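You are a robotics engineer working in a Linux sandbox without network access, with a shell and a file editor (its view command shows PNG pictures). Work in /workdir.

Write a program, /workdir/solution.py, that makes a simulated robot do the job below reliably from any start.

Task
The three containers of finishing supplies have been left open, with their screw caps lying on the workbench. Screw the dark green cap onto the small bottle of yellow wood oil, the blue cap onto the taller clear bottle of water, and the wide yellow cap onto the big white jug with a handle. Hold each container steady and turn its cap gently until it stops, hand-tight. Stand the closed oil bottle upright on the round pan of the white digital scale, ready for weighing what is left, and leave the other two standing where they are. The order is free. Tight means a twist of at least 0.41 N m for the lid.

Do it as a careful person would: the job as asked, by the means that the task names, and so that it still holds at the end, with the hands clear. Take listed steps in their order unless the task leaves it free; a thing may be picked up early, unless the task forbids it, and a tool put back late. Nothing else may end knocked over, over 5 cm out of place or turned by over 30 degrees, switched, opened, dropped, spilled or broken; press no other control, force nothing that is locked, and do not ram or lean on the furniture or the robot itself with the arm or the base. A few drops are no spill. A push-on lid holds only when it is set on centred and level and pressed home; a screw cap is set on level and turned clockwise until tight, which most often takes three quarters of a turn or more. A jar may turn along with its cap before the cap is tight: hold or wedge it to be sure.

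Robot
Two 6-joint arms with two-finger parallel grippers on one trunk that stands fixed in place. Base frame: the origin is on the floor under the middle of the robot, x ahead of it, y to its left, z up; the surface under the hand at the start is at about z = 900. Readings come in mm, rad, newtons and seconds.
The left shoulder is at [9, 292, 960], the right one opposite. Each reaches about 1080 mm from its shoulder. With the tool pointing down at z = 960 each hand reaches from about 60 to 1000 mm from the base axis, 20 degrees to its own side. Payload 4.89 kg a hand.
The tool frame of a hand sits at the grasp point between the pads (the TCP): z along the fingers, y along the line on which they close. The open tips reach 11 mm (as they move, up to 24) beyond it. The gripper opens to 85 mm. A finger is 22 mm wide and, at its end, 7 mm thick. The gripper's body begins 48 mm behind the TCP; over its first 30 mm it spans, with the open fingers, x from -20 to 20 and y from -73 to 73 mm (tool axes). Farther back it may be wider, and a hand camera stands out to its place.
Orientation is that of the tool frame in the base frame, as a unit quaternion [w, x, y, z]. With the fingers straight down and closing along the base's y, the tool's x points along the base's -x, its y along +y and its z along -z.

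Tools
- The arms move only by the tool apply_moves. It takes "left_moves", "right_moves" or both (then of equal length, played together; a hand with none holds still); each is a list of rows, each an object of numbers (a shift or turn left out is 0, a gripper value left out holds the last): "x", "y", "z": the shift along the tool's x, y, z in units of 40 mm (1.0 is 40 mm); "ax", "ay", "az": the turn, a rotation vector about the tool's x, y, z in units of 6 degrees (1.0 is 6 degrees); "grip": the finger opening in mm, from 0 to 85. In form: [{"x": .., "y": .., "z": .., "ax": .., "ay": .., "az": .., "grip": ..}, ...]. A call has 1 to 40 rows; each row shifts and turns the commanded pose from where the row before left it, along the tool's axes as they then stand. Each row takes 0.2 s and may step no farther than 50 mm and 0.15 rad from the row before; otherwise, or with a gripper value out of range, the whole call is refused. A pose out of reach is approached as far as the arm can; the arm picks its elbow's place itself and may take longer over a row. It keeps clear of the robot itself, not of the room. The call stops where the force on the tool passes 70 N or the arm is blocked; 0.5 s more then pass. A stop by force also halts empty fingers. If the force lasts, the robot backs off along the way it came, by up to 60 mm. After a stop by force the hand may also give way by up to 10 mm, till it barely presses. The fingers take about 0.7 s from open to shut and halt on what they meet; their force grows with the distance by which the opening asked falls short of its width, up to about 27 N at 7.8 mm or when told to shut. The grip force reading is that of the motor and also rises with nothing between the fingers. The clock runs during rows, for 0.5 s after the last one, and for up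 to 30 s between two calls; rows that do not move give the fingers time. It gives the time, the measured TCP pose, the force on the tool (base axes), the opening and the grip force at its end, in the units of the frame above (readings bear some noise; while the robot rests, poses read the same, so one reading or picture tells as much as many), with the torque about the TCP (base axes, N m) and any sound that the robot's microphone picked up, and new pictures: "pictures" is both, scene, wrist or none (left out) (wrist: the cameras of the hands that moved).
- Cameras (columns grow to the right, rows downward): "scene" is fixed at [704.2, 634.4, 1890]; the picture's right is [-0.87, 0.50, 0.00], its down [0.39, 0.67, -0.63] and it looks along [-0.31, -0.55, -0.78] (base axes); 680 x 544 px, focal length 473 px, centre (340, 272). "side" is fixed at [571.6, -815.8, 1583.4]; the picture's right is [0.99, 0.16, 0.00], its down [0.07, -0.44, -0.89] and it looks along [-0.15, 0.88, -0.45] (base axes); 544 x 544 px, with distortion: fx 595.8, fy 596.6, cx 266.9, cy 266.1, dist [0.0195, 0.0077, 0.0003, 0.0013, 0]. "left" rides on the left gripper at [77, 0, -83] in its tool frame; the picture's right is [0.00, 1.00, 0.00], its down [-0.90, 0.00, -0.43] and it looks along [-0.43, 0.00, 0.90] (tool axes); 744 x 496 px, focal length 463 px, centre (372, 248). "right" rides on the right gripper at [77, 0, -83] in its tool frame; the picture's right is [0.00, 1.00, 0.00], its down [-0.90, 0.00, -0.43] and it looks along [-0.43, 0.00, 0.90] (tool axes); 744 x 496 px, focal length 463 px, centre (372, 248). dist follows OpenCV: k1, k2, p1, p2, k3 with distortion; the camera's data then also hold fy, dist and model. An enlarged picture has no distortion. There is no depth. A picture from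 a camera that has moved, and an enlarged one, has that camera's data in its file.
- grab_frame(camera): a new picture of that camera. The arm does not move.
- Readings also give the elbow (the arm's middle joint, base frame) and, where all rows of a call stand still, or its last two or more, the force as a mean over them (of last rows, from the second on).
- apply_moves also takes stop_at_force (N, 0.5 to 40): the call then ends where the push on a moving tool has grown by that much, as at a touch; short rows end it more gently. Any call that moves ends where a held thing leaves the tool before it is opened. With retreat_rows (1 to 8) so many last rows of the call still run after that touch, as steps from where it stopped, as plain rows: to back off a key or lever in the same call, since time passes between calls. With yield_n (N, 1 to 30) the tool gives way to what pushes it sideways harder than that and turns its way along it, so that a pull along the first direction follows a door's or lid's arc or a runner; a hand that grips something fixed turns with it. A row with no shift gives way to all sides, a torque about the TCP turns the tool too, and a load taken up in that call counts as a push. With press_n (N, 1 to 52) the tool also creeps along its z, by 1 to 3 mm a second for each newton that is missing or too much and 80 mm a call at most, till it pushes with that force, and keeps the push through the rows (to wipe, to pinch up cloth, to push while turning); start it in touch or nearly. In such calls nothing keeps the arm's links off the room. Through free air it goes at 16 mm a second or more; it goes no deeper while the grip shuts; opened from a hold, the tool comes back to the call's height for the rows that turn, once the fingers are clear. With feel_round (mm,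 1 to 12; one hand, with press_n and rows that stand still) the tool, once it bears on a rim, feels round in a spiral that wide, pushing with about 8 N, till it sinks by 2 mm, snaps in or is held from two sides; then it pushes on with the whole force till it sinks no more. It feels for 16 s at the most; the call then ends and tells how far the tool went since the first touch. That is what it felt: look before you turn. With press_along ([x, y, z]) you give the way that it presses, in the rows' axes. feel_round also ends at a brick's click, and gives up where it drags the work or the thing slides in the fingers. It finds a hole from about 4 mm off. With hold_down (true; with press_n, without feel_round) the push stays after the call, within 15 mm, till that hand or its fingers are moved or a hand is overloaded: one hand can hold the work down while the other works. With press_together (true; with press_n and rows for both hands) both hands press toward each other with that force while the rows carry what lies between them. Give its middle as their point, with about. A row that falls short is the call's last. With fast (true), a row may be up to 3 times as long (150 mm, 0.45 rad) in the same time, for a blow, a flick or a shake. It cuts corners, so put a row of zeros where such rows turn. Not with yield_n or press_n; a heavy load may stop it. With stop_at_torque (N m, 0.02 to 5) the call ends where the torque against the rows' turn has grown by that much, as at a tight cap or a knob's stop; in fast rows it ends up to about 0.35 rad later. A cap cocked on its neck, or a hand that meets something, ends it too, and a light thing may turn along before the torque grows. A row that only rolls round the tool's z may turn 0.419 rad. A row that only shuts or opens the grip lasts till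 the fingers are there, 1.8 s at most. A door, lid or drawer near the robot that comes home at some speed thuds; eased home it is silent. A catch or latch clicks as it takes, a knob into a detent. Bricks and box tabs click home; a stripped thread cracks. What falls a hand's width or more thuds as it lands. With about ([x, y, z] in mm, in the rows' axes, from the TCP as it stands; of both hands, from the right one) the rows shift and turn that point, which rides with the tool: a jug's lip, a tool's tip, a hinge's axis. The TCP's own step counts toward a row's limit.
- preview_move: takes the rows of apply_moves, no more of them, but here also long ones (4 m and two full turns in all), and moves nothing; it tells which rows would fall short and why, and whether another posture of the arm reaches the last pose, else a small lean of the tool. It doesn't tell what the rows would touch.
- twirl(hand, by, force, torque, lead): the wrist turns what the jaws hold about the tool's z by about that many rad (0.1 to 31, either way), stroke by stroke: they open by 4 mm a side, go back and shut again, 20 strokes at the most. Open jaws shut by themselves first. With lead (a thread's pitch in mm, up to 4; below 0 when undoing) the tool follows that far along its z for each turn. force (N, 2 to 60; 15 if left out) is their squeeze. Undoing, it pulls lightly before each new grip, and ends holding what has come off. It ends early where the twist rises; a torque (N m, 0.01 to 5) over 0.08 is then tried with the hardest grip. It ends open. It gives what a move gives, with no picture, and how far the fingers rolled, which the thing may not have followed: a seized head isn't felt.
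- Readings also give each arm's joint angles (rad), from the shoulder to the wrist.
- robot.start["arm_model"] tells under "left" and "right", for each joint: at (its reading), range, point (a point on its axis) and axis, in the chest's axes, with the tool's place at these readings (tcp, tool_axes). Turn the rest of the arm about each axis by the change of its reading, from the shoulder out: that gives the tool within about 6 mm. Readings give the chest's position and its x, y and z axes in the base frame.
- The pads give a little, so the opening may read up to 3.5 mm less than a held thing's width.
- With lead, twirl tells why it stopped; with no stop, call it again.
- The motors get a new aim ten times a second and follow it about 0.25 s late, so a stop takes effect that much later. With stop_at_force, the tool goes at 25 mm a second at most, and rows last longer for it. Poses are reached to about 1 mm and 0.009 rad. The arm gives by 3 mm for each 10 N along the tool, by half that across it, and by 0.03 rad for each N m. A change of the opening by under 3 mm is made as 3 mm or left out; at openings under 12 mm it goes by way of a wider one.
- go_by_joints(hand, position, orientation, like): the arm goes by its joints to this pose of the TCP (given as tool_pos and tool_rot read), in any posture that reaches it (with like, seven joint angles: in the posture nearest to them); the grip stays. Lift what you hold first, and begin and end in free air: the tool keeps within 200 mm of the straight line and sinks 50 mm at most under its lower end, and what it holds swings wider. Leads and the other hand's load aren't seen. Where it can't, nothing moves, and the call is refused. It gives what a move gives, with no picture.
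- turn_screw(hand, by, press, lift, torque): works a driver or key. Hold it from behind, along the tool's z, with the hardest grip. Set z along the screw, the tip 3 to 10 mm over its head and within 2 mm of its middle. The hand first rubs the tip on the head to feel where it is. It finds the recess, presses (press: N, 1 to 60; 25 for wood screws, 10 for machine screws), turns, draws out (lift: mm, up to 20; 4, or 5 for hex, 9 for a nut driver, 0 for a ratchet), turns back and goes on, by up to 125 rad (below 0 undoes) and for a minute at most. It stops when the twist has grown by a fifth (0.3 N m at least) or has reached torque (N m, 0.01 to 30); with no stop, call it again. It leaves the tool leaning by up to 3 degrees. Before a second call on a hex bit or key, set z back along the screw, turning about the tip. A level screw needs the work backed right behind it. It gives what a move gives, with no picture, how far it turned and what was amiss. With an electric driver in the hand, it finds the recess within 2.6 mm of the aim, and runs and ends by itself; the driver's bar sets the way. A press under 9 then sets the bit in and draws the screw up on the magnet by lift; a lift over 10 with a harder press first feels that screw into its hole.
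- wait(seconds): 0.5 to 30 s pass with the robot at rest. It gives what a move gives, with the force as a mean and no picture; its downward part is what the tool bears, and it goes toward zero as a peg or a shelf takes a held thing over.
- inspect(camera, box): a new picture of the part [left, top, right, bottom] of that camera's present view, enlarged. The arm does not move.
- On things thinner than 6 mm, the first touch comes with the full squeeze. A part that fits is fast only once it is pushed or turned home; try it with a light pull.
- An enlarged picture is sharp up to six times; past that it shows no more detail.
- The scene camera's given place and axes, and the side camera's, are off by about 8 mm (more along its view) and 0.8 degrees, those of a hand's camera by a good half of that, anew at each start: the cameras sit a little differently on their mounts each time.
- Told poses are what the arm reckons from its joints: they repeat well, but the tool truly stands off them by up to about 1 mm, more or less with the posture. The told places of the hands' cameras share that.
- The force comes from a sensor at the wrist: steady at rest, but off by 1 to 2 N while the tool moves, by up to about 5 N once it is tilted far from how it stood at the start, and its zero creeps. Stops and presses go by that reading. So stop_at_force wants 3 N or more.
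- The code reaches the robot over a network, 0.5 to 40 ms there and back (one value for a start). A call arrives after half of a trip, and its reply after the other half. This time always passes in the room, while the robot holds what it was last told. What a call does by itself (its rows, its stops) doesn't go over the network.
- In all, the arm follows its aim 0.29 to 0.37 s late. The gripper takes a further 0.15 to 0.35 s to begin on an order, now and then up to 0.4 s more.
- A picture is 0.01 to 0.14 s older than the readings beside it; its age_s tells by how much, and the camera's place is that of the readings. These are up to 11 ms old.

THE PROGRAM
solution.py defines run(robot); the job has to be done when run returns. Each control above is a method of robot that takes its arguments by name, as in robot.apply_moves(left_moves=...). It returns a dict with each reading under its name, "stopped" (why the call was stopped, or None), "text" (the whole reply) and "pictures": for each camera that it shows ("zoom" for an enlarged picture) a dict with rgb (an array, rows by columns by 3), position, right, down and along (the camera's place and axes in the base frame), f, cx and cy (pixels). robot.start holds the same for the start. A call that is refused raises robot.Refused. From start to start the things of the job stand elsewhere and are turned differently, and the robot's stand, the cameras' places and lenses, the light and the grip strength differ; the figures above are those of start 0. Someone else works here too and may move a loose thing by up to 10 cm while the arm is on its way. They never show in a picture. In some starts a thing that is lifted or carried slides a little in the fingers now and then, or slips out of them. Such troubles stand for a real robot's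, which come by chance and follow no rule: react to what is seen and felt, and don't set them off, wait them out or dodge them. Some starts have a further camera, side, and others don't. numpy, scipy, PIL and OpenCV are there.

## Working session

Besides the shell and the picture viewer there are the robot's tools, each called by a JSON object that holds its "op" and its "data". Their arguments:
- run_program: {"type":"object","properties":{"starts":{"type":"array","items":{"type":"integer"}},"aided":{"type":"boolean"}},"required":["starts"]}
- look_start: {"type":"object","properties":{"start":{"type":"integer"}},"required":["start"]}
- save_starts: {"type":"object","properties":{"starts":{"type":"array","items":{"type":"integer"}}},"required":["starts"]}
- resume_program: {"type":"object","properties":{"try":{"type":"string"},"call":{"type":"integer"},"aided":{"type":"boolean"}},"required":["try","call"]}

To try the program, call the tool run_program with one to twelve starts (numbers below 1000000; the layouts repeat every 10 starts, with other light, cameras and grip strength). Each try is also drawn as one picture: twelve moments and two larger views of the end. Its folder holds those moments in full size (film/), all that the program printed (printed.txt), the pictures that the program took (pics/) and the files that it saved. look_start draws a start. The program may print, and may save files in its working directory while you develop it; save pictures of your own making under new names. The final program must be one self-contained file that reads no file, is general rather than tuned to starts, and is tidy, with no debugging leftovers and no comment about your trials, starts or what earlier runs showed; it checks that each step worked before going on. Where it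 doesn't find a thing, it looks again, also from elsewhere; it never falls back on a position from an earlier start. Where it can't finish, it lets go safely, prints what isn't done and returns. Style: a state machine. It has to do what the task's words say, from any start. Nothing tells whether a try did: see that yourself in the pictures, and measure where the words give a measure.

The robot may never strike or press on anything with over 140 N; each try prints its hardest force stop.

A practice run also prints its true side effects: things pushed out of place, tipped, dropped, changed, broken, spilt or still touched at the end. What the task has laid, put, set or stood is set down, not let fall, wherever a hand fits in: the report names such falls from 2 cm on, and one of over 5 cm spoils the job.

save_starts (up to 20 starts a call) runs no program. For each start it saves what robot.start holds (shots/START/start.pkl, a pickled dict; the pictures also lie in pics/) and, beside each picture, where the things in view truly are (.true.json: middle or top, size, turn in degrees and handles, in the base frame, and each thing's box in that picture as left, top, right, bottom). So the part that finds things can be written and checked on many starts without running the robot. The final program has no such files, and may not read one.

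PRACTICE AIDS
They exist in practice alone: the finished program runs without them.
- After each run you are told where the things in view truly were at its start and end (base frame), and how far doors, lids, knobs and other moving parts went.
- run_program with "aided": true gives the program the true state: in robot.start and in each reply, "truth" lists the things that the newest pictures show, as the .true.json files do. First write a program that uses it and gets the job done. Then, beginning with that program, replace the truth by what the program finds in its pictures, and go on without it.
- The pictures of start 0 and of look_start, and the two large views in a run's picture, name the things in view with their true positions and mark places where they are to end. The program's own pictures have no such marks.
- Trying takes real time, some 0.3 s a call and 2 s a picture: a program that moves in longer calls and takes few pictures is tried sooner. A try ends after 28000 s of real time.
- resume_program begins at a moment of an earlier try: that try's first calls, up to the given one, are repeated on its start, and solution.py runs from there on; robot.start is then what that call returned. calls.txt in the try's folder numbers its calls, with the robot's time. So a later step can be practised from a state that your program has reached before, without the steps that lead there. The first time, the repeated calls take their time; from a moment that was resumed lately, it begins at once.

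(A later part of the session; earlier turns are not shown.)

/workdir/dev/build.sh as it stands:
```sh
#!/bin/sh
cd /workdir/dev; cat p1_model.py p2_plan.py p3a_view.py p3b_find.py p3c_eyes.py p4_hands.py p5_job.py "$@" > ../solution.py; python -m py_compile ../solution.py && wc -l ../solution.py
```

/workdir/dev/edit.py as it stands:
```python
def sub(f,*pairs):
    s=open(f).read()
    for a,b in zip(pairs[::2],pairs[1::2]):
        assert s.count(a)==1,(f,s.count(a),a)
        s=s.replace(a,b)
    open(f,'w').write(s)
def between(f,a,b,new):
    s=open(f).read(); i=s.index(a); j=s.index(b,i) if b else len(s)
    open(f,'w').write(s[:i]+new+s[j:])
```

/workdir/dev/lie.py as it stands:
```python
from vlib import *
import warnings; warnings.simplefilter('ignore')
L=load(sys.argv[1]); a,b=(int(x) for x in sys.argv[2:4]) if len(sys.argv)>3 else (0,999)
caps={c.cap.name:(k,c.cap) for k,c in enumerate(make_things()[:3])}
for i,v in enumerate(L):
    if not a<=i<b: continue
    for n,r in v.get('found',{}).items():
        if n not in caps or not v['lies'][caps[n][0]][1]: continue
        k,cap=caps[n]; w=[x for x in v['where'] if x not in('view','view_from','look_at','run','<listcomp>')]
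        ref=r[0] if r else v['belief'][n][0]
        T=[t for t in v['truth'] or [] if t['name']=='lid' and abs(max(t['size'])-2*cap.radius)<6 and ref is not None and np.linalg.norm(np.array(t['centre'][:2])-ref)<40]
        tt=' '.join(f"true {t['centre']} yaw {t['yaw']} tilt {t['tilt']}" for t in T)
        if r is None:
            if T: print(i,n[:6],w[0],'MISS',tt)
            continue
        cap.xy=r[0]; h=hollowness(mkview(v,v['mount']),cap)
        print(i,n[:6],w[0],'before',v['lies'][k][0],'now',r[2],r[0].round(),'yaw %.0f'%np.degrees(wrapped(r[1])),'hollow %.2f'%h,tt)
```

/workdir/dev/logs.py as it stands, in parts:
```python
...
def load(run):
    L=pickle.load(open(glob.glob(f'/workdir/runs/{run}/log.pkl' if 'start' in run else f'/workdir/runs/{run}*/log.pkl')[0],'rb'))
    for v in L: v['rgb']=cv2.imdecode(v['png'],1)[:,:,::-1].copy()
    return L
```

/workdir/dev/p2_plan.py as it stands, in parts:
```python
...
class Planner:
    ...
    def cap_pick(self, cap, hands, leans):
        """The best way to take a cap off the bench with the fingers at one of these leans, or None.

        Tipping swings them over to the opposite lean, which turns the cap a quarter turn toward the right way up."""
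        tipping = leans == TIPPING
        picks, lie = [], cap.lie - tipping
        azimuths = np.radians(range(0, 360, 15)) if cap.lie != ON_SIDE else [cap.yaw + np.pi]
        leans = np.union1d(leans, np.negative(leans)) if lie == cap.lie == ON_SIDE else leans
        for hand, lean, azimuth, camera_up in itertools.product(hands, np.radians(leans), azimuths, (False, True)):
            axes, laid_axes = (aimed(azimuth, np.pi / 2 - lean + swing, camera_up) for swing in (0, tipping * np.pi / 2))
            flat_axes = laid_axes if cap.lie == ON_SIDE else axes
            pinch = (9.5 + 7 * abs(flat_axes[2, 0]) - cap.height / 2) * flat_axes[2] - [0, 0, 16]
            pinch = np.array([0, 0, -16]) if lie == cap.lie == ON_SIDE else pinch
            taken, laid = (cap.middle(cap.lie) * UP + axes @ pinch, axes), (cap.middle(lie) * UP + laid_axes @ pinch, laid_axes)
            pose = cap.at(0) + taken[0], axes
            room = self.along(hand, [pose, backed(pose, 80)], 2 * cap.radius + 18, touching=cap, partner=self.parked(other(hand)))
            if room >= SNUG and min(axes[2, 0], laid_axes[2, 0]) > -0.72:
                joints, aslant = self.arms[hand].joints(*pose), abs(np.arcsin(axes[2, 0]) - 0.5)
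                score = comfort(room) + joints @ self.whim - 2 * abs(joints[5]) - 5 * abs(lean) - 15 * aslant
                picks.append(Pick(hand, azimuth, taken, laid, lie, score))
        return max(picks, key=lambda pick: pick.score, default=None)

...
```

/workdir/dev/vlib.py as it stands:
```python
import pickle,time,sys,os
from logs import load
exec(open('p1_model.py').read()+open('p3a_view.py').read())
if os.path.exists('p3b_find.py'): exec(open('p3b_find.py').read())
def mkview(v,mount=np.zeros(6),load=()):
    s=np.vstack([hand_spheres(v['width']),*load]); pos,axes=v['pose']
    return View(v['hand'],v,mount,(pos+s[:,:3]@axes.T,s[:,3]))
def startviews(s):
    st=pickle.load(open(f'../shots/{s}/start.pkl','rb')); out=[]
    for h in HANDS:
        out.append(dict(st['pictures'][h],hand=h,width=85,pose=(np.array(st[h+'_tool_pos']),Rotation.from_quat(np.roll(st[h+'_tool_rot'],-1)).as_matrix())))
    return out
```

{"op": "run_program", "data": {"starts": [56,57,58,59,60,61], "aided": true}}

```text
start 56: the program ran to its end; ended at 1158 s after 710 calls; force stops 0; side effects: store water/cap was dropped, not set down; water/cap was dropped, not set down; oil/cap was dropped, not set down; picture: runs/022_start56/film.png
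truly, at the start (base frame, mm): bottle of wood oil middle [590.0, 164.0, 974.0], turned -17.0 degrees; bottle of clean water middle [626.0, -103.0, 994.0], turned -174.0 degrees; deionised water jug middle [565.0, -378.0, 1034.0], turned -166.0 degrees; scale pan top [882.0, 341.0, 937.0], turned -90.0 degrees; lid middle [400.0, -150.0, 911.0], turned -90.0 degrees; lid middle [400.0, 100.0, 908.0], turned -90.0 degrees
truly, at the end (base frame, mm): bottle of wood oil middle [881.0, 342.0, 1012.0], turned 114.0 degrees; bottle of clean water middle [626.0, -102.0, 994.0], turned -173.0 degrees; deionised water jug middle [565.0, -378.0, 1034.0], turned -166.0 degrees; scale pan top [882.0, 341.0, 937.0], turned -90.0 degrees; lid middle [565.0, -378.0, 1160.0], turned 152.0 degrees
truly, parts that move: blue scale tare button slides from 0 (shut) to 2 (open) mm: -0 at the start, -0 to -0 on the way, -0 at the end; pink scale power button slides from 0 (shut) to 2 (open) mm: -0 at the start, -0 to -0 on the way, -0 at the end
dropped dark green cap from [ 520. -217. 1099.]
Setback in steady_container: test drop
The dark green cap is on the oil bottle, at 0.63 N m.
dropped blue cap from [ 520.  103. 1067.]
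Setback in steady_container: test drop
The blue cap is on the water bottle, at 0.59 N m.
dropped yellow cap from [ 500. -257. 1090.]
Setback in steady_container: test drop
Setback in set_cap: the yellow cap does not go over the neck
The yellow cap is on the jug, at 0.99 N m.
Done: all three caps are tight and the oil bottle stands on the scale.
cpu 60 s, real 1477 s, 89 pictures, 621 moves, clock 1158

start 57: the program ran to its end; ended at 920 s after 573 calls; force stops 0; side effects: none; picture: runs/022_start57/film.png
truly, at the start (base frame, mm): bottle of wood oil middle [610.0, 127.0, 974.0], turned 16.0 degrees; bottle of clean water middle [534.0, -153.0, 994.0], turned 102.0 degrees; deionised water jug middle [501.0, -361.0, 1034.0], turned 58.0 degrees; scale pan top [782.0, 291.0, 937.0], turned -90.0 degrees; lid middle [300.0, -200.0, 911.0], turned -90.0 degrees; lid middle [300.0, 50.0, 908.0], turned -90.0 degrees; lid middle [330.0, 270.0, 908.0], turned -90.0 degrees
truly, at the end (base frame, mm): bottle of wood oil middle [782.0, 291.0, 1012.0], turned 105.0 degrees; bottle of clean water middle [534.0, -153.0, 994.0], turned 102.0 degrees; deionised water jug middle [501.0, -361.0, 1034.0], turned 57.0 degrees; scale pan top [782.0, 291.0, 937.0], turned -90.0 degrees; lid middle [501.0, -361.0, 1160.0], turned 14.0 degrees; lid middle [534.0, -153.0, 1083.0], turned 13.0 degrees
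truly, parts that move: blue scale tare button slides from 0 (shut) to 2 (open) mm: -0 at the start, -0 to -0 on the way, -0 at the end; pink scale power button slides from 0 (shut) to 2 (open) mm: -0 at the start, -0 to -0 on the way, -0 at the end
dropped dark green cap from [ 378.  -60. 1070.]
Setback in steady_container: test drop
The dark green cap is on the oil bottle, at 0.71 N m.
dropped blue cap from [ 398.   60. 1015.]
Setback in steady_container: test drop
The blue cap is on the water bottle, at 0.64 N m.
dropped yellow cap from [ 318.   40. 1011.]
Setback in steady_container: test drop
The yellow cap is on the jug, at 1.08 N m.
Done: all three caps are tight and the oil bottle stands on the scale.
cpu 56 s, real 1166 s, 72 pictures, 501 moves, clock 920

start 58: the program ran to its end; ended at 982 s after 617 calls; force stops 0; side effects: oil/cap was dropped, not set down; store water/cap was dropped, not set down; water/cap was dropped, not set down; picture: runs/022_start58/film.png
truly, at the start (base frame, mm): bottle of wood oil middle [496.0, 68.0, 974.0], turned 57.0 degrees; bottle of clean water middle [605.0, 85.0, 994.0], turned 135.0 degrees; deionised water jug middle [580.0, -242.0, 1034.0], turned 113.0 degrees; scale pan top [832.0, 291.0, 937.0], turned -90.0 degrees; lid middle [350.0, -200.0, 911.0], turned -90.0 degrees; lid middle [380.0, 270.0, 908.0], turned -90.0 degrees; lid middle [350.0, 50.0, 908.0], turned -90.0 degrees
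truly, at the end (base frame, mm): bottle of wood oil middle [834.0, 292.0, 1012.0], turned 82.0 degrees; bottle of clean water middle [604.0, 85.0, 994.0], turned 135.0 degrees; deionised water jug middle [579.0, -242.0, 1034.0], turned 112.0 degrees; scale pan top [832.0, 291.0, 937.0], turned -90.0 degrees; lid middle [579.0, -242.0, 1160.0], turned 103.0 degrees
truly, parts that move: blue scale tare button slides from 0 (shut) to 2 (open) mm: -0 at the start, -0 to -0 on the way, -0 at the end; pink scale power button slides from 0 (shut) to 2 (open) mm: -0 at the start, -0 to -0 on the way, -0 at the end
dropped dark green cap from [ 510.  177. 1099.]
Setback in steady_container: test drop
The dark green cap is on the oil bottle, at 0.60 N m.
dropped blue cap from [ 450. -143. 1071.]
Setback in steady_container: test drop
The blue cap is on the water bottle, at 0.79 N m.
dropped yellow cap from [ 610.  217. 1062.]
Setback in steady_container: test drop
The yellow cap is on the jug, at 1.19 N m.
Done: all three caps are tight and the oil bottle stands on the scale.
cpu 53 s, real 1244 s, 75 pictures, 542 moves, clock 982

start 59: the program ran to its end; ended at 1427 s after 837 calls; force stops 0; side effects: none; picture: runs/022_start59/film.png
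truly, at the start (base frame, mm): bottle of wood oil middle [633.0, 139.0, 974.0], turned -169.0 degrees; bottle of clean water middle [462.0, -38.0, 994.0], turned -40.0 degrees; deionised water jug middle [539.0, -267.0, 1034.0], turned -102.0 degrees; scale pan top [882.0, 291.0, 937.0], turned -90.0 degrees; lid middle [400.0, 50.0, 908.0], turned -90.0 degrees; lid middle [400.0, -200.0, 911.0], turned -90.0 degrees; lid middle [430.0, 270.0, 908.0], turned -90.0 degrees
truly, at the end (base frame, mm): bottle of wood oil middle [883.0, 293.0, 1012.0], turned -79.0 degrees; bottle of clean water middle [461.0, -36.0, 994.0], turned -40.0 degrees; deionised water jug middle [539.0, -267.0, 1034.0], turned -102.0 degrees; scale pan top [882.0, 291.0, 937.0], turned -90.0 degrees; lid middle [539.0, -267.0, 1160.0], turned 66.0 degrees; lid middle [461.0, -36.0, 1083.0], turned -87.0 degrees
truly, parts that move: blue scale tare button slides from 0 (shut) to 2 (open) mm: -0 at the start, -0 to -0 on the way, -0 at the end; pink scale power button slides from 0 (shut) to 2 (open) mm: -0 at the start, -0 to -0 on the way, -0 at the end
dropped dark green cap from [ 501.  253. 1033.]
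Setback in steady_container: test drop
The dark green cap is on the oil bottle, at 0.70 N m.
dropped blue cap from [ 641.   -7. 1091.]
Setback in steady_container: test drop
The blue cap is on the water bottle, at 0.72 N m.
dropped yellow cap from [ 581.  173. 1041.]
Setback in steady_container: test drop
The yellow cap is on the jug, at 1.00 N m.
Done: all three caps are tight and the oil bottle stands on the scale.
cpu 97 s, real 1669 s, 100 pictures, 737 moves, clock 1427

start 60: the program ran to its end; ended at 1372 s after 843 calls; force stops 0; side effects: store water/cap was dropped, not set down; water/cap was dropped, not set down; oil/cap was dropped, not set down; picture: runs/022_start60/film.png
truly, at the start (base frame, mm): bottle of wood oil middle [439.0, 78.0, 974.0], turned 128.0 degrees; bottle of clean water middle [426.0, -52.0, 994.0], turned -126.0 degrees; deionised water jug middle [477.0, -200.0, 1034.0], turned 176.0 degrees; scale pan top [782.0, 291.0, 937.0], turned -90.0 degrees; lid middle [300.0, -200.0, 911.0], turned -90.0 degrees
truly, at the end (base frame, mm): bottle of wood oil middle [782.0, 293.0, 1012.0], turned 40.0 degrees; bottle of clean water middle [424.0, -55.0, 994.0], turned -134.0 degrees; deionised water jug middle [477.0, -200.0, 1034.0], turned 176.0 degrees; scale pan top [782.0, 291.0, 937.0], turned -90.0 degrees; lid middle [477.0, -200.0, 1160.0], turned 89.0 degrees; lid middle [424.0, -55.0, 1083.0], turned 145.0 degrees
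truly, parts that move: blue scale tare button slides from 0 (shut) to 2 (open) mm: -0 at the start, -0 to -0 on the way, -0 at the end; pink scale power button slides from 0 (shut) to 2 (open) mm: -0 at the start, -0 to -0 on the way, -0 at the end
dropped dark green cap from [ 440.  238. 1052.]
Setback in steady_container: test drop
The dark green cap is on the oil bottle, at 0.63 N m.
dropped blue cap from [ 400.   38. 1090.]
Setback in steady_container: test drop
The blue cap is on the water bottle, at 0.62 N m.
dropped yellow cap from [ 340.   58. 1099.]
Setback in steady_container: test drop
Setback in put_cap_down: the right arm did not get through: stopped in row 18 (right hand): the held thing left the tool; the commanded pose is now the measured one
Setback in put_cap_down: the right arm did not get through: stopped in row 10 (right hand): the held thing left the tool; the commanded pose is now the measured one
Setback in put_cap_down: the left arm did not get through: stopped in row 10 (left hand): the held thing left the tool; the commanded pose is now the measured one
Setback in put_cap_down: the right hand did not get through: stopped in row 5 (right hand): the held thing left the tool; the commanded pose is now the measured one
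Setback in put_cap_down: the left arm did not get through: stopped in row 12 (left hand): the held thing left the tool; the commanded pose is now the measured one
Setback in put_cap_down: the right arm did not get through: stopped in row 5 (right hand): the held thing left the tool; the commanded pose is now the measured one
The yellow cap is on the jug, at 0.97 N m.
Done: all three caps are tight and the oil bottle stands on the scale.
cpu 80 s, real 1643 s, 95 pictures, 748 moves, clock 1372

start 61: the program ran to its end; ended at 1141 s after 752 calls; force stops 0; side effects: oil/cap was dropped, not set down; water/cap was dropped, not set down; picture: runs/022_start61/film.png
truly, at the start (base frame, mm): bottle of wood oil middle [353.0, 191.0, 974.0], turned 97.0 degrees; bottle of clean water middle [475.0, 116.0, 994.0], turned 102.0 degrees; deionised water jug middle [508.0, -83.0, 1034.0], turned -149.0 degrees; scale pan top [831.0, 342.0, 937.0], turned -90.0 degrees; lid middle [350.0, -150.0, 911.0], turned -90.0 degrees; lid middle [380.0, 320.0, 908.0], turned -90.0 degrees
truly, at the end (base frame, mm): bottle of wood oil middle [835.0, 340.0, 1012.0], turned -34.0 degrees; bottle of clean water middle [476.0, 114.0, 994.0], turned 103.0 degrees; deionised water jug middle [508.0, -83.0, 1034.0], turned -149.0 degrees; scale pan top [831.0, 342.0, 937.0], turned -90.0 degrees; lid middle [508.0, -83.0, 1160.0], turned -122.0 degrees; lid middle [476.0, 114.0, 1083.0], turned -20.0 degrees
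truly, parts that move: blue scale tare button slides from 0 (shut) to 2 (open) mm: -0 at the start, -0 to -0 on the way, -0 at the end; pink scale power button slides from 0 (shut) to 2 (open) mm: -0 at the start, -0 to -0 on the way, -0 at the end
dropped dark green cap from [ 411.   12. 1063.]
Setback in steady_container: test drop
Setback in put_cap_down: the left arm did not get through: stopped in row 12 (left hand): the held thing left the tool; the commanded pose is now the measured one
The dark green cap is on the oil bottle, at 0.74 N m.
dropped blue cap from [ 351.  132. 1030.]
Setback in steady_container: test drop
The blue cap is on the water bottle, at 0.61 N m.
dropped yellow cap from [ 511.  212. 1019.]
Setback in steady_container: test drop
The yellow cap is on the jug, at 0.96 N m.
Done: all three caps are tight and the oil bottle stands on the scale.
cpu 70 s, real 1419 s, 91 pictures, 661 moves, clock 1141
```

```bash
cd /workdir/runs; grep -n -B7 "held thing left" 022_start60/trace.txt | cut -c1-135 | head -60; cd ../dev; python lie.py 022_start60 60 90 | cut -c1-150
```

```text
348-629.7 r move<travel<watch<fetch_cap n1 p[302.2, 57.9, 1015.8] q6 -2.555 F[0.3, -0.9, 0.4] T-0.01 w65.9/0.1  
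349-631.7 r travel<fetch_cap n5 p[339.1, 78.7, 992.5] q6 -2.925 F[-0.1, -0.1, 0.5] T-0.04 w65.9/0.0  
350-632.6 r move<travel<fetch_cap n1 p[339.3, 78.5, 991.2] q6 -2.932 F[0.1, 0.0, 0.2] T-0.04 w65.9/0.1  
351-634.8 r move<fetch_cap n3 p[322.0, 69.5, 956.8] q6 -2.918 F[0.3, 0.0, 0.2] T-0.03 w65.9/0.1  
352-636.9 r move<fetch_cap n7 p[307.0, 60.4, 926.7] q6 -2.911 F[0.2, 0.1, 0.5] T-0.04 w65.9/0.0  
353-639.0 r grip<fetch_cap n1 p[306.8, 60.3, 926.7] q6 -2.913 F[0.5, 0.0, 0.2] T-0.04 w46.8/26.6  
354-640.9 r move<fetch_cap n6 p[339.3, 79.2, 991.0] q6 -2.925 F[0.4, -0.3, -0.4] T-0.06 w46.8/26.6  
355:645.3 r travel<put_cap_down n31 p[367.1, 128.3, 996.6] q6 -0.976 F[0.1, 0.6, 0.1] T0.01 w10.4/2.3 stopped in row 18 (right hand): t
--
377-686.4 r move<fetch_cap n3 p[315.2, 112.6, 949.7] q6 0.066 F[0.3, -0.7, -0.3] T-0.09 w66.2/0.1  
378-688.5 r move<fetch_cap n7 p[298.3, 96.8, 924.9] q6 0.056 F[0.5, -0.5, -0.3] T-0.08 w66.2/0.1  
379-689.3 r move<fetch_cap n1 p[299.8, 96.1, 926.1] q6 0.066 F[-0.3, -0.4, -0.7] T-0.03 w66.2/0.0  
380-690.2 r move<fetch_cap n1 p[298.8, 95.7, 925.8] q6 0.056 F[0.4, -0.2, -0.3] T-0.06 w66.2/0.1  
381-692.3 r grip<fetch_cap n1 p[298.8, 95.7, 925.9] q6 0.056 F[0.2, -0.4, -0.1] T-0.05 w47.5/26.9  
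382-694.1 r move<fetch_cap n6 p[336.1, 133.3, 978.4] q6 0.051 F[-0.1, -0.9, -0.6] T-0.09 w47.5/27.1  
383-696.3 r travel<put_cap_down n7 p[435.7, 188.2, 1099.5] q6 0.26 F[0.0, -0.9, 0.1] T0.0 w47.5/26.6  
384:698.8 r travel<put_cap_down n12 p[327.8, 126.7, 1015.5] q6 0.152 F[0.3, -0.3, 1.0] T0.02 w31.0/1.9 stopped in row 10 (right hand): 
--
412-748.0 l move<travel<fetch_cap n1 p[465.2, 176.1, 979.1] q6 0.002 F[-0.4, 1.9, -1.8] T0.15 w66.2/0.0  
413-750.3 l move<fetch_cap n3 p[438.8, 184.0, 949.9] q6 -0.009 F[-0.2, 1.8, -1.7] T0.16 w66.2/0.0  
414-752.4 l move<fetch_cap n7 p[413.8, 189.5, 925.0] q6 -0.005 F[0.1, 2.1, -2.3] T0.21 w66.2/0.0  
415-753.2 l move<fetch_cap n1 p[414.3, 190.8, 926.0] q6 -0.007 F[-0.1, 2.1, -2.2] T0.19 w66.2/0.0  
416-755.1 l grip<fetch_cap n1 p[414.3, 190.8, 926.1] q6 -0.007 F[-0.4, 2.1, -1.8] T0.19 w46.4/27.6  
417-757.0 l move<fetch_cap n6 p[465.7, 177.1, 978.8] q6 -0.003 F[-0.4, 2.2, -2.5] T0.16 w46.4/26.5  
418-758.8 l travel<put_cap_down n5 p[579.9, 160.1, 1004.6] q6 -0.248 F[-0.2, 0.1, -0.8] T-0.02 w46.4/26.8  
419:761.3 l travel<put_cap_down n11 p[418.5, 198.4, 1010.0] q6 -0.07 F[-0.4, -1.5, 0.4] T0.14 w5.8/1.7 stopped in row 10 (left hand): t
--
546-1005.5 r move<fetch_cap n3 p[409.1, 134.4, 959.1] q6 -1.908 F[-0.5, -2.0, 0.4] T0.21 w66.2/0.0  
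547-1007.6 r move<fetch_cap n7 p[432.0, 127.5, 935.2] q6 -1.958 F[-0.7, -2.6, 0.5] T0.27 w66.2/0.0  
548-1009.7 r grip<fetch_cap n1 p[432.0, 127.4, 935.2] q6 -1.958 F[-1.0, -2.8, 0.2] T0.3 w46.8/26.2  
549-1011.4 r move<fetch_cap n5 p[381.1, 141.7, 988.5] q6 -1.845 F[-0.1, -2.3, -0.3] T0.21 w46.8/26.8  
550-1014.4 r travel<put_cap_down n10 p[481.9, 204.6, 1042.5] q6 -2.243 F[0.4, -0.2, 0.8] T-0.01 w46.8/26.4  
551-1016.0 r travel<put_cap_down n5 p[455.0, 109.6, 996.1] q6 -2.51 F[0.7, 0.8, 0.5] T0.08 w46.8/26.1  
552-1016.9 r move<travel<put_cap_down n1 p[456.0, 109.9, 996.1] q6 -2.512 F[0.3, 0.5, 0.3] T0.04 w46.8/26.6  
553:1018.5 r move<put_cap_down n6 p[412.3, 122.1, 951.0] q6 -2.468 F[0.3, 0.6, 0.4] T0.04 w21.2/2.0 stopped in row 5 (right hand): the 
--
579-1066.1 l move<travel<watch<fetch_cap n1 p[425.4, 119.7, 1015.3] q6 -0.131 F[-0.4, -0.1, -0.6] T0.01 w66.2/0.1  
580-1068.5 l travel<fetch_cap n7 p[480.5, 86.7, 979.0] q6 -0.052 F[0.2, 1.9, -1.6] T0.16 w66.2/0.1  
581-1069.4 l move<travel<fetch_cap n1 p[480.7, 86.8, 978.9] q6 -0.052 F[-0.1, 2.1, -1.5] T0.17 w66.2/0.0  
582-1071.7 l move<fetch_cap n3 p[456.2, 100.2, 949.8] q6 -0.066 F[0.1, 1.7, -1.2] T0.14 w66.2/0.1  
583-1073.7 l move<fetch_cap n7 p[434.7, 113.2, 925.6] q6 -0.058 F[0.4, 2.0, -1.5] T0.17 w66.2/0.1  
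584-1075.6 l grip<fetch_cap n1 p[434.7, 113.2, 925.6] q6 -0.058 F[0.3, 2.2, -1.7] T0.19 w47.5/26.3  
585-1077.3 l move<fetch_cap n5 p[481.1, 87.1, 979.3] q6 -0.054 F[0.3, 2.0, -2.5] T0.17 w47.5/27.0  
586:1080.4 l travel<put_cap_down n12 p[539.9, 132.7, 1057.2] q6 -0.579 F[-0.2, -1.6, 0.0] T0.12 w27.7/2.0 stopped in row 12 (left hand)
--
648-1197.0 r move<travel<watch<fetch_cap n1 p[479.6, 154.5, 1015.4] q6 -0.297 F[0.1, -1.0, 0.6] T-0.01 w66.2/0.1  
649-1202.1 r travel<fetch_cap n17 p[413.5, 168.3, 988.7] q6 -1.943 F[-0.5, -2.0, 0.2] T0.21 w66.2/0.0  
650-1203.0 r move<travel<fetch_cap n1 p[414.0, 169.5, 988.6] q6 -1.941 F[-0.5, -2.7, 0.2] T0.26 w66.2/0.1  
651-1205.3 r move<fetch_cap n3 p[442.1, 161.4, 959.4] q6 -1.998 F[-0.9, -2.3, 0.3] T0.24 w66.2/0.0  
652-1207.3 r move<fetch_cap n7 p[465.1, 156.9, 935.5] q6 -2.042 F[-1.0, -2.0, 0.4] T0.21 w66.2/0.1  
653-1209.2 r grip<fetch_cap n1 p[465.0, 156.9, 935.4] q6 -2.042 F[-1.2, -2.3, 0.4] T0.24 w47.5/26.8  
654-1210.9 r move<fetch_cap n5 p[413.3, 168.9, 988.1] q6 -1.941 F[-0.5, -2.2, -0.3] T0.22 w47.5/26.8  
655:1212.6 r travel<put_cap_down n7 p[477.7, 152.9, 1089.3] q6 -2.33 F[-0.6, -2.3, -0.1] T0.22 w18.7/2.4 stopped in row 5 (right hand):Traceback (most recent call last):
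  File "/workdir/dev/lie.py", line 16, in <module>
    cap.xy=r[0]; h=hollowness(mkview(v,v['mount']),cap)
                   ^^^^^^^^^^
NameError: name 'hollowness' is not defined
```

```bash
cd /workdir/dev; python - <<'E'
from edit import *
sub('p2_plan.py','''            pinch = (9.5 + 7 * abs(flat_axes[2, 0]) - cap.height / 2) * flat_axes[2] - [0, 0, 16]
''','''            pinch = (9.5 + np.abs(flat_axes[2]) @ [7, 0, 3.5] - cap.height / 2) * flat_axes[2] - [0, 0, 12.5]
''')
E
./build.sh dbg.py
```

```text
1680 ../solution.py
```

{"op": "run_program", "data": {"starts": [62,63,64,65,66,67,68,69,70,71,72,73]}}

```text
start 62: the program ran to its end; ended at 847 s after 548 calls; force stops 0; side effects: none; picture: runs/023_start62/film.png
truly, at the start (base frame, mm): bottle of wood oil middle [540.0, 230.0, 974.0], turned -98.0 degrees; bottle of clean water middle [668.0, 22.0, 994.0], turned 43.0 degrees; deionised water jug middle [663.0, -377.0, 1034.0], turned 51.0 degrees; scale pan top [832.0, 291.0, 937.0], turned -90.0 degrees; lid middle [350.0, -200.0, 911.0], turned -90.0 degrees; lid middle [350.0, 50.0, 908.0], turned -90.0 degrees; lid middle [380.0, 270.0, 908.0], turned -90.0 degrees
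truly, at the end (base frame, mm): bottle of wood oil middle [830.0, 292.0, 1012.0], turned 132.0 degrees; bottle of clean water middle [667.0, 22.0, 994.0], turned 43.0 degrees; deionised water jug middle [663.0, -377.0, 1034.0], turned 50.0 degrees; scale pan top [832.0, 291.0, 937.0], turned -90.0 degrees; lid middle [663.0, -377.0, 1160.0], turned 38.0 degrees
truly, parts that move: blue scale tare button slides from 0 (shut) to 2 (open) mm: -0 at the start, -0 to -0 on the way, -0 at the end; pink scale power button slides from 0 (shut) to 2 (open) mm: -0 at the start, -0 to -0 on the way, -0 at the end
The dark green cap is on the oil bottle, at 0.62 N m.
Setback in steady_container: the right arm did not get through: stopped in row 9 (right hand): the held thing left the tool; the commanded pose is now the measured one
Setback in put_cap_down: the left arm did not get through: stopped in row 5 (left hand): the held thing left the tool; the commanded pose is now the measured one
The blue cap is on the water bottle, at 0.62 N m.
The yellow cap is on the jug, at 0.94 N m.
Done: all three caps are tight and the oil bottle stands on the scale.
cpu 45 s, real 1290 s, 64 pictures, 484 moves, clock 847

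start 63: the program ran to its end; ended at 600 s after 400 calls; force stops 0; side effects: none; picture: runs/023_start63/film.png
truly, at the start (base frame, mm): bottle of wood oil middle [612.0, 231.0, 974.0], turned 119.0 degrees; bottle of clean water middle [399.0, 132.0, 994.0], turned -70.0 degrees; deionised water jug middle [521.0, -404.0, 1034.0], turned -168.0 degrees; scale pan top [882.0, 291.0, 937.0], turned -90.0 degrees; lid middle [400.0, 50.0, 908.0], turned -90.0 degrees; lid middle [430.0, 270.0, 908.0], turned -90.0 degrees
truly, at the end (base frame, mm): bottle of wood oil middle [879.0, 293.0, 1012.0], turned 91.0 degrees; bottle of clean water middle [400.0, 132.0, 994.0], turned -68.0 degrees; deionised water jug middle [521.0, -404.0, 1034.0], turned -169.0 degrees; scale pan top [882.0, 291.0, 937.0], turned -90.0 degrees; lid middle [521.0, -404.0, 1160.0], turned 30.0 degrees; lid middle [400.0, 132.0, 1083.0], turned 143.0 degrees
truly, parts that move: blue scale tare button slides from 0 (shut) to 2 (open) mm: -0 at the start, -0 to -0 on the way, -0 at the end; pink scale power button slides from 0 (shut) to 2 (open) mm: -0 at the start, -0 to -0 on the way, -0 at the end
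The dark green cap is on the oil bottle, at 0.79 N m.
The blue cap is on the water bottle, at 0.59 N m.
The yellow cap is on the jug, at 1.05 N m.
Done: all three caps are tight and the oil bottle stands on the scale.
cpu 34 s, real 948 s, 52 pictures, 348 moves, clock 600

start 64: the program ran to its end; ended at 580 s after 381 calls; force stops 0; side effects: none; picture: runs/023_start64/film.png
truly, at the start (base frame, mm): bottle of wood oil middle [423.0, 120.0, 974.0], turned -78.0 degrees; bottle of clean water middle [504.0, -68.0, 994.0], turned -20.0 degrees; deionised water jug middle [467.0, -396.0, 1034.0], turned -104.0 degrees; scale pan top [832.0, 291.0, 937.0], turned -90.0 degrees; lid middle [350.0, -200.0, 911.0], turned -90.0 degrees; lid middle [350.0, 50.0, 908.0], turned -90.0 degrees
truly, at the end (base frame, mm): bottle of wood oil middle [831.0, 292.0, 1012.0], turned -169.0 degrees; bottle of clean water middle [502.0, -67.0, 994.0], turned -23.0 degrees; deionised water jug middle [466.0, -396.0, 1034.0], turned -104.0 degrees; scale pan top [832.0, 291.0, 937.0], turned -90.0 degrees; lid middle [466.0, -396.0, 1160.0], turned 28.0 degrees; lid middle [502.0, -67.0, 1083.0], turned 21.0 degrees
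truly, parts that move: blue scale tare button slides from 0 (shut) to 2 (open) mm: -0 at the start, -0 to -0 on the way, -0 at the end; pink scale power button slides from 0 (shut) to 2 (open) mm: -0 at the start, -0 to -0 on the way, -0 at the end
The dark green cap is on the oil bottle, at 0.70 N m.
The blue cap is on the water bottle, at 0.65 N m.
The yellow cap is on the jug, at 0.99 N m.
Done: all three caps are tight and the oil bottle stands on the scale.
cpu 23 s, real 904 s, 49 pictures, 332 moves, clock 580

start 65: the program ran to its end; ended at 608 s after 412 calls; force stops 0; side effects: none; picture: runs/023_start65/film.png
truly, at the start (base frame, mm): bottle of wood oil middle [614.0, 328.0, 974.0], turned -3.0 degrees; bottle of clean water middle [565.0, 103.0, 994.0], turned 38.0 degrees; deionised water jug middle [527.0, -344.0, 1034.0], turned -22.0 degrees; scale pan top [882.0, 341.0, 937.0], turned -90.0 degrees; lid middle [400.0, -150.0, 911.0], turned -90.0 degrees; lid middle [400.0, 100.0, 908.0], turned -90.0 degrees; lid middle [430.0, 320.0, 908.0], turned -90.0 degrees
truly, at the end (base frame, mm): bottle of wood oil middle [882.0, 341.0, 1012.0], turned -135.0 degrees; bottle of clean water middle [564.0, 102.0, 994.0], turned 35.0 degrees; deionised water jug middle [527.0, -344.0, 1034.0], turned -22.0 degrees; scale pan top [882.0, 341.0, 937.0], turned -90.0 degrees; lid middle [527.0, -344.0, 1160.0], turned 38.0 degrees; lid middle [564.0, 102.0, 1083.0], turned 34.0 degrees
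truly, parts that move: blue scale tare button slides from 0 (shut) to 2 (open) mm: -0 at the start, -0 to -0 on the way, -0 at the end; pink scale power button slides from 0 (shut) to 2 (open) mm: -0 at the start, -0 to -0 on the way, -0 at the end
The dark green cap is on the oil bottle, at 0.70 N m.
The blue cap is on the water bottle, at 0.71 N m.
The yellow cap is on the jug, at 1.18 N m.
Done: all three caps are tight and the oil bottle stands on the scale.
cpu 37 s, real 1013 s, 55 pictures, 357 moves, clock 608

start 66: the program ran to its end; ended at 1151 s after 675 calls; force stops 0; side effects: none; picture: runs/023_start66/film.png
truly, at the start (base frame, mm): bottle of wood oil middle [590.0, 164.0, 974.0], turned -17.0 degrees; bottle of clean water middle [626.0, -103.0, 994.0], turned -174.0 degrees; deionised water jug middle [565.0, -378.0, 1034.0], turned -166.0 degrees; scale pan top [882.0, 341.0, 937.0], turned -90.0 degrees
truly, at the end (base frame, mm): bottle of wood oil middle [880.0, 341.0, 1012.0], turned 114.0 degrees; bottle of clean water middle [628.0, -101.0, 994.0], turned -175.0 degrees; deionised water jug middle [565.0, -378.0, 1034.0], turned -166.0 degrees; scale pan top [882.0, 341.0, 937.0], turned -90.0 degrees; lid middle [565.0, -378.0, 1160.0], turned 35.0 degrees
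truly, parts that move: blue scale tare button slides from 0 (shut) to 2 (open) mm: -0 at the start, -0 to -0 on the way, -0 at the end; pink scale power button slides from 0 (shut) to 2 (open) mm: -0 at the start, -0 to -0 on the way, -0 at the end
Setback in steady_container: the right arm did not get through: stopped in row 6 (right hand): the held thing left the tool; the commanded pose is now the measured one
Setback in fetch_cap: the left hand did not get through: stopped in row 5 (left hand): the held thing left the tool; the commanded pose is now the measured one
Setback in put_cap_down: the left hand did not get through: stopped in row 1 (left hand): the held thing left the tool; the commanded pose is now the measured one
The dark green cap is on the oil bottle, at 0.77 N m.
Setback in set_cap: the blue cap does not go over the neck
The blue cap is on the water bottle, at 0.71 N m.
The yellow cap is on the jug, at 1.06 N m.
Done: all three caps are tight and the oil bottle stands on the scale.
cpu 63 s, real 1693 s, 83 pictures, 592 moves, clock 1151

start 67: the program ran to its end; ended at 569 s after 374 calls; force stops 0; side effects: none; picture: runs/023_start67/film.png
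truly, at the start (base frame, mm): bottle of wood oil middle [610.0, 127.0, 974.0], turned 16.0 degrees; bottle of clean water middle [534.0, -153.0, 994.0], turned 102.0 degrees; deionised water jug middle [501.0, -361.0, 1034.0], turned 58.0 degrees; scale pan top [782.0, 291.0, 937.0], turned -90.0 degrees; lid middle [300.0, -200.0, 911.0], turned -90.0 degrees; lid middle [300.0, 50.0, 908.0], turned -90.0 degrees; lid middle [330.0, 270.0, 908.0], turned -90.0 degrees
truly, at the end (base frame, mm): bottle of wood oil middle [786.0, 290.0, 1012.0], turned 105.0 degrees; bottle of clean water middle [535.0, -154.0, 994.0], turned 103.0 degrees; deionised water jug middle [501.0, -361.0, 1034.0], turned 56.0 degrees; scale pan top [782.0, 291.0, 937.0], turned -90.0 degrees; lid middle [501.0, -361.0, 1160.0], turned 36.0 degrees; lid middle [535.0, -154.0, 1083.0], turned 34.0 degrees
truly, parts that move: blue scale tare button slides from 0 (shut) to 2 (open) mm: -0 at the start, -0 to -0 on the way, -0 at the end; pink scale power button slides from 0 (shut) to 2 (open) mm: -0 at the start, -0 to -0 on the way, -0 at the end
The dark green cap is on the oil bottle, at 0.76 N m.
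The blue cap is on the water bottle, at 0.59 N m.
The yellow cap is on the jug, at 0.97 N m.
Done: all three caps are tight and the oil bottle stands on the scale.
cpu 25 s, real 924 s, 47 pictures, 327 moves, clock 569

start 68: the program ran to its end; ended at 593 s after 379 calls; force stops 0; side effects: none; picture: runs/023_start68/film.png
truly, at the start (base frame, mm): bottle of wood oil middle [496.0, 68.0, 974.0], turned 57.0 degrees; bottle of clean water middle [605.0, 85.0, 994.0], turned 135.0 degrees; deionised water jug middle [580.0, -242.0, 1034.0], turned 113.0 degrees; scale pan top [832.0, 291.0, 937.0], turned -90.0 degrees; lid middle [380.0, 270.0, 908.0], turned -90.0 degrees; lid middle [350.0, -200.0, 911.0], turned -90.0 degrees; lid middle [350.0, 50.0, 908.0], turned -90.0 degrees
truly, at the end (base frame, mm): bottle of wood oil middle [833.0, 291.0, 1012.0], turned 83.0 degrees; bottle of clean water middle [607.0, 83.0, 994.0], turned 136.0 degrees; deionised water jug middle [579.0, -243.0, 1034.0], turned 109.0 degrees; scale pan top [832.0, 291.0, 937.0], turned -90.0 degrees; lid middle [579.0, -243.0, 1160.0], turned 47.0 degrees
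truly, parts that move: blue scale tare button slides from 0 (shut) to 2 (open) mm: -0 at the start, -0 to -0 on the way, -0 at the end; pink scale power button slides from 0 (shut) to 2 (open) mm: -0 at the start, -0 to -0 on the way, -0 at the end
The dark green cap is on the oil bottle, at 0.74 N m.
The blue cap is on the water bottle, at 0.62 N m.
The yellow cap is on the jug, at 0.96 N m.
Done: all three caps are tight and the oil bottle stands on the scale.
cpu 26 s, real 991 s, 49 pictures, 330 moves, clock 593

start 69: the program ran to its end; ended at 584 s after 395 calls; force stops 0; side effects: none; picture: runs/023_start69/film.png
truly, at the start (base frame, mm): bottle of wood oil middle [633.0, 139.0, 974.0], turned -169.0 degrees; bottle of clean water middle [462.0, -38.0, 994.0], turned -40.0 degrees; deionised water jug middle [539.0, -267.0, 1034.0], turned -102.0 degrees; scale pan top [882.0, 291.0, 937.0], turned -90.0 degrees; lid middle [400.0, -200.0, 911.0], turned -90.0 degrees
truly, at the end (base frame, mm): bottle of wood oil middle [880.0, 292.0, 1012.0], turned -80.0 degrees; bottle of clean water middle [461.0, -38.0, 994.0], turned -45.0 degrees; deionised water jug middle [539.0, -267.0, 1034.0], turned -102.0 degrees; scale pan top [882.0, 291.0, 937.0], turned -90.0 degrees; lid middle [539.0, -267.0, 1160.0], turned 48.0 degrees; lid middle [461.0, -38.0, 1083.0], turned -18.0 degrees
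truly, parts that move: blue scale tare button slides from 0 (shut) to 2 (open) mm: -0 at the start, -0 to -0 on the way, -0 at the end; pink scale power button slides from 0 (shut) to 2 (open) mm: -0 at the start, -0 to -0 on the way, -0 at the end
The dark green cap is on the oil bottle, at 0.72 N m.
The blue cap is on the water bottle, at 0.73 N m.
The yellow cap is on the jug, at 0.93 N m.
Done: all three caps are tight and the oil bottle stands on the scale.
cpu 24 s, real 929 s, 49 pictures, 346 moves, clock 584

start 70: the program ran to its end; ended at 574 s after 377 calls; force stops 0; side effects: none; picture: runs/023_start70/film.png
truly, at the start (base frame, mm): bottle of wood oil middle [439.0, 78.0, 974.0], turned 128.0 degrees; bottle of clean water middle [426.0, -52.0, 994.0], turned -126.0 degrees; deionised water jug middle [477.0, -200.0, 1034.0], turned 176.0 degrees; scale pan top [781.0, 292.0, 937.0], turned -90.0 degrees; lid middle [300.0, -200.0, 911.0], turned -90.0 degrees; lid middle [300.0, 50.0, 908.0], turned -90.0 degrees; lid middle [330.0, 270.0, 908.0], turned -90.0 degrees
truly, at the end (base frame, mm): bottle of wood oil middle [781.0, 293.0, 1012.0], turned 38.0 degrees; bottle of clean water middle [426.0, -52.0, 994.0], turned -127.0 degrees; deionised water jug middle [477.0, -200.0, 1034.0], turned 175.0 degrees; scale pan top [781.0, 292.0, 937.0], turned -90.0 degrees; lid middle [477.0, -200.0, 1160.0], turned 55.0 degrees; lid middle [426.0, -52.0, 1083.0], turned 15.0 degrees
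truly, parts that move: blue scale tare button slides from 0 (shut) to 2 (open) mm: -0 at the start, -0 to -0 on the way, -0 at the end; pink scale power button slides from 0 (shut) to 2 (open) mm: -0 at the start, -0 to -0 on the way, -0 at the end
The dark green cap is on the oil bottle, at 0.71 N m.
The blue cap is on the water bottle, at 0.69 N m.
The yellow cap is on the jug, at 1.19 N m.
Done: all three caps are tight and the oil bottle stands on the scale.
cpu 24 s, real 958 s, 47 pictures, 330 moves, clock 574

start 71: the program ran to its end; ended at 580 s after 409 calls; force stops 0; side effects: none; picture: runs/023_start71/film.png
truly, at the start (base frame, mm): bottle of wood oil middle [353.0, 191.0, 974.0], turned 97.0 degrees; bottle of clean water middle [475.0, 116.0, 994.0], turned 102.0 degrees; deionised water jug middle [508.0, -83.0, 1034.0], turned -149.0 degrees; scale pan top [831.0, 342.0, 937.0], turned -90.0 degrees; lid middle [350.0, -150.0, 911.0], turned -90.0 degrees
truly, at the end (base frame, mm): bottle of wood oil middle [830.0, 340.0, 1012.0], turned -36.0 degrees; bottle of clean water middle [477.0, 115.0, 994.0], turned 104.0 degrees; deionised water jug middle [508.0, -83.0, 1034.0], turned -150.0 degrees; scale pan top [831.0, 342.0, 937.0], turned -90.0 degrees; lid middle [508.0, -83.0, 1160.0], turned 37.0 degrees; lid middle [477.0, 115.0, 1083.0], turned 41.0 degrees
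truly, parts that move: blue scale tare button slides from 0 (shut) to 2 (open) mm: -0 at the start, -0 to -0 on the way, -0 at the end; pink scale power button slides from 0 (shut) to 2 (open) mm: -0 at the start, -0 to -0 on the way, -0 at the end
The dark green cap is on the oil bottle, at 0.59 N m.
The blue cap is on the water bottle, at 0.60 N m.
The yellow cap is on the jug, at 0.94 N m.
Done: all three caps are tight and the oil bottle stands on the scale.
cpu 26 s, real 980 s, 49 pictures, 360 moves, clock 580

start 72: the program ran to its end; ended at 573 s after 387 calls; force stops 0; side effects: none; picture: runs/023_start72/film.png
truly, at the start (base frame, mm): bottle of wood oil middle [540.0, 230.0, 974.0], turned -98.0 degrees; bottle of clean water middle [668.0, 22.0, 994.0], turned 43.0 degrees; deionised water jug middle [663.0, -377.0, 1034.0], turned 51.0 degrees; scale pan top [832.0, 291.0, 937.0], turned -90.0 degrees; lid middle [350.0, -200.0, 911.0], turned -90.0 degrees; lid middle [350.0, 50.0, 908.0], turned -90.0 degrees; lid middle [380.0, 270.0, 908.0], turned -90.0 degrees
truly, at the end (base frame, mm): bottle of wood oil middle [834.0, 296.0, 1012.0], turned 135.0 degrees; bottle of clean water middle [667.0, 22.0, 994.0], turned 43.0 degrees; deionised water jug middle [663.0, -377.0, 1034.0], turned 50.0 degrees; scale pan top [832.0, 291.0, 937.0], turned -90.0 degrees; lid middle [663.0, -377.0, 1160.0], turned 39.0 degrees
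truly, parts that move: blue scale tare button slides from 0 (shut) to 2 (open) mm: -0 at the start, -0 to -0 on the way, -0 at the end; pink scale power button slides from 0 (shut) to 2 (open) mm: -0 at the start, -0 to -0 on the way, -0 at the end
The dark green cap is on the oil bottle, at 0.68 N m.
The blue cap is on the water bottle, at 0.70 N m.
The yellow cap is on the jug, at 1.03 N m.
Done: all three caps are tight and the oil bottle stands on the scale.
cpu 27 s, real 958 s, 49 pictures, 338 moves, clock 573

start 73: the program ran to its end; ended at 667 s after 414 calls; force stops 0; side effects: none; picture: runs/023_start73/film.png
truly, at the start (base frame, mm): bottle of wood oil middle [612.0, 231.0, 974.0], turned 119.0 degrees; bottle of clean water middle [399.0, 132.0, 994.0], turned -70.0 degrees; deionised water jug middle [521.0, -404.0, 1034.0], turned -168.0 degrees; scale pan top [881.0, 292.0, 937.0], turned -90.0 degrees; lid middle [400.0, -200.0, 911.0], turned -90.0 degrees
truly, at the end (base frame, mm): bottle of wood oil middle [881.0, 291.0, 1012.0], turned 97.0 degrees; bottle of clean water middle [399.0, 132.0, 994.0], turned -70.0 degrees; deionised water jug middle [521.0, -404.0, 1034.0], turned -169.0 degrees; scale pan top [881.0, 292.0, 937.0], turned -90.0 degrees; lid middle [521.0, -404.0, 1160.0], turned 25.0 degrees; lid middle [399.0, 132.0, 1083.0], turned 143.0 degrees
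truly, parts that move: blue scale tare button slides from 0 (shut) to 2 (open) mm: -0 at the start, -0 to -0 on the way, -0 at the end; pink scale power button slides from 0 (shut) to 2 (open) mm: -0 at the start, -0 to -0 on the way, -0 at the end
The dark green cap is on the oil bottle, at 0.71 N m.
The blue cap is on the water bottle, at 0.60 N m.
Setback in fetch_cap: the right hand did not get through: stopped in row 6 (right hand): the held thing left the tool; the commanded pose is now the measured one
The yellow cap is on the jug, at 1.03 N m.
Done: all three caps are tight and the oil bottle stands on the scale.
cpu 40 s, real 1060 s, 56 pictures, 358 moves, clock 667
```

```bash
cd /workdir/dev; cat > scan.py <<'E'
import pickle,glob,re,sys,numpy as np
for d in sorted(glob.glob('../runs/*/log.pkl')):
    run=d.split('/')[2]
    if run[:3]<sys.argv[1]: continue
    L=pickle.load(open(d,'rb')); out=[]
    for i,v in enumerate(L):
        for n,r in v.get('found',{}).items():
            b=v['belief'][n][0]
            k=[j for j,c in enumerate(('green','blue','yellow')) if c in n]
            fallen=bool(k) and 'lies' in v and v['lies'][k[0]][1]
            if r is not None and b is not None and np.linalg.norm(r[0]-b)>12 and not fallen: out.append(f'{i}:{n}:{np.linalg.norm(r[0]-b):.0f}')
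    T=open(d.replace('log.pkl','trace.txt')).read().splitlines(); z=lambda l:float(re.search(r'p\[.*?, .*?, (.*?)\]',l).group(1))
    s=''
    for j,l in enumerate(T):
        if 'grip<take_hold<take_bottle' in l: z0=z(l); w=re.search(r'w[\d.]+/[\d.]+',l).group(0)
        if 'lower<carry_bottle' in l: s+=f' bench {z(l)-z0:.1f}'
        if 'lower<set_down' in l: s+=f' pan {z(l)-z0-37:.1f} {w}'
    print(run,s,out or '', 'slips %d'%sum('held thing left' in l for l in T) if any('held thing left' in l for l in T) else '')
E
python scan.py 014
```

```text
014_start30  bench 0.1 pan 1.1 w59.1/35.9  
014_start34  bench -0.2 pan 0.6 w59.2/40.6  
015_start31  bench 0.0 pan 0.7 w59.3/24.0  
015_start32  bench -0.4 pan 0.8 w58.9/44.8  
015_start33  bench 4.2 pan 4.9 w57.6/29.1  
015_start35  bench 0.2 pan 0.9 w58.0/21.9  
015_start36  bench 0.7 pan 1.6 w58.0/24.6  
016_start37  bench -0.2 pan 1.1 w59.1/40.5  
016_start38  bench -0.1 pan 0.7 w58.9/35.4  
016_start39  bench 0.3 pan 0.8 w59.2/39.4  
016_start40  bench 0.3 pan 1.4 w58.8/33.6  
016_start41  bench 0.0 pan 0.8 w59.6/44.2  
016_start42  bench 0.7 pan 1.7 w59.1/42.3  
016_start43  bench 0.3 pan 1.2 w57.8/26.7  slips 1
016_start44  bench 0.3 pan 1.0 w59.1/40.1  
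016_start45  bench 0.0 pan 1.1 w58.0/27.1  slips 1
016_start46  bench 0.3 pan 1.6 w58.1/23.1  
016_start47  bench 0.3 pan 1.1 w59.7/25.0  
016_start48  bench 0.2 pan 1.4 w59.5/25.4  
017_start50   
017_start51  bench 0.9 pan 1.9 w59.6/30.4 ['38:water bottle:50'] slips 1
017_start52  bench 0.8 pan 1.4 w58.8/25.9  
017_start53  bench 0.2 pan 1.3 w58.1/31.3  
017_start54   
017_start55  bench 0.1 pan 1.1 w58.0/43.6  
022_start56  bench 0.5 pan 1.7 w58.0/22.5  
022_start57  bench 0.1 pan 1.2 w57.7/36.4  
022_start58  bench 0.3 pan 1.1 w59.1/43.3 ['35:yellow cap:14'] 
022_start59  bench 0.3 pan 0.8 w58.3/40.4  
022_start60  bench 0.6 pan 1.5 w59.0/26.9  slips 6
022_start61  bench 0.4 pan 1.5 w59.5/37.8  slips 1
023_start62  bench -0.3 pan 1.1 w58.4/24.1  slips 2
023_start63  bench 0.2 pan 0.6 w59.2/31.6  
023_start64  bench 0.1 pan 1.0 w58.9/35.2  
023_start65  bench 0.5 pan 1.7 w59.7/41.2  
023_start66  bench 0.1 pan 0.8 w57.6/34.7  slips 3
023_start67  bench 0.6 pan 8.1 w58.0/24.6  
023_start68  bench 0.1 pan 0.8 w59.7/41.1  
023_start69  bench 0.2 pan 1.2 w58.8/28.5  
023_start70  bench 0.1 pan 0.8 w59.3/37.8  
023_start71  bench 0.5 pan 2.3 w59.5/26.0  
023_start72  bench 2.5 pan 8.8 w58.4/38.7  
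023_start73  bench 0.5 pan 1.5 w59.2/31.4  slips 1
```

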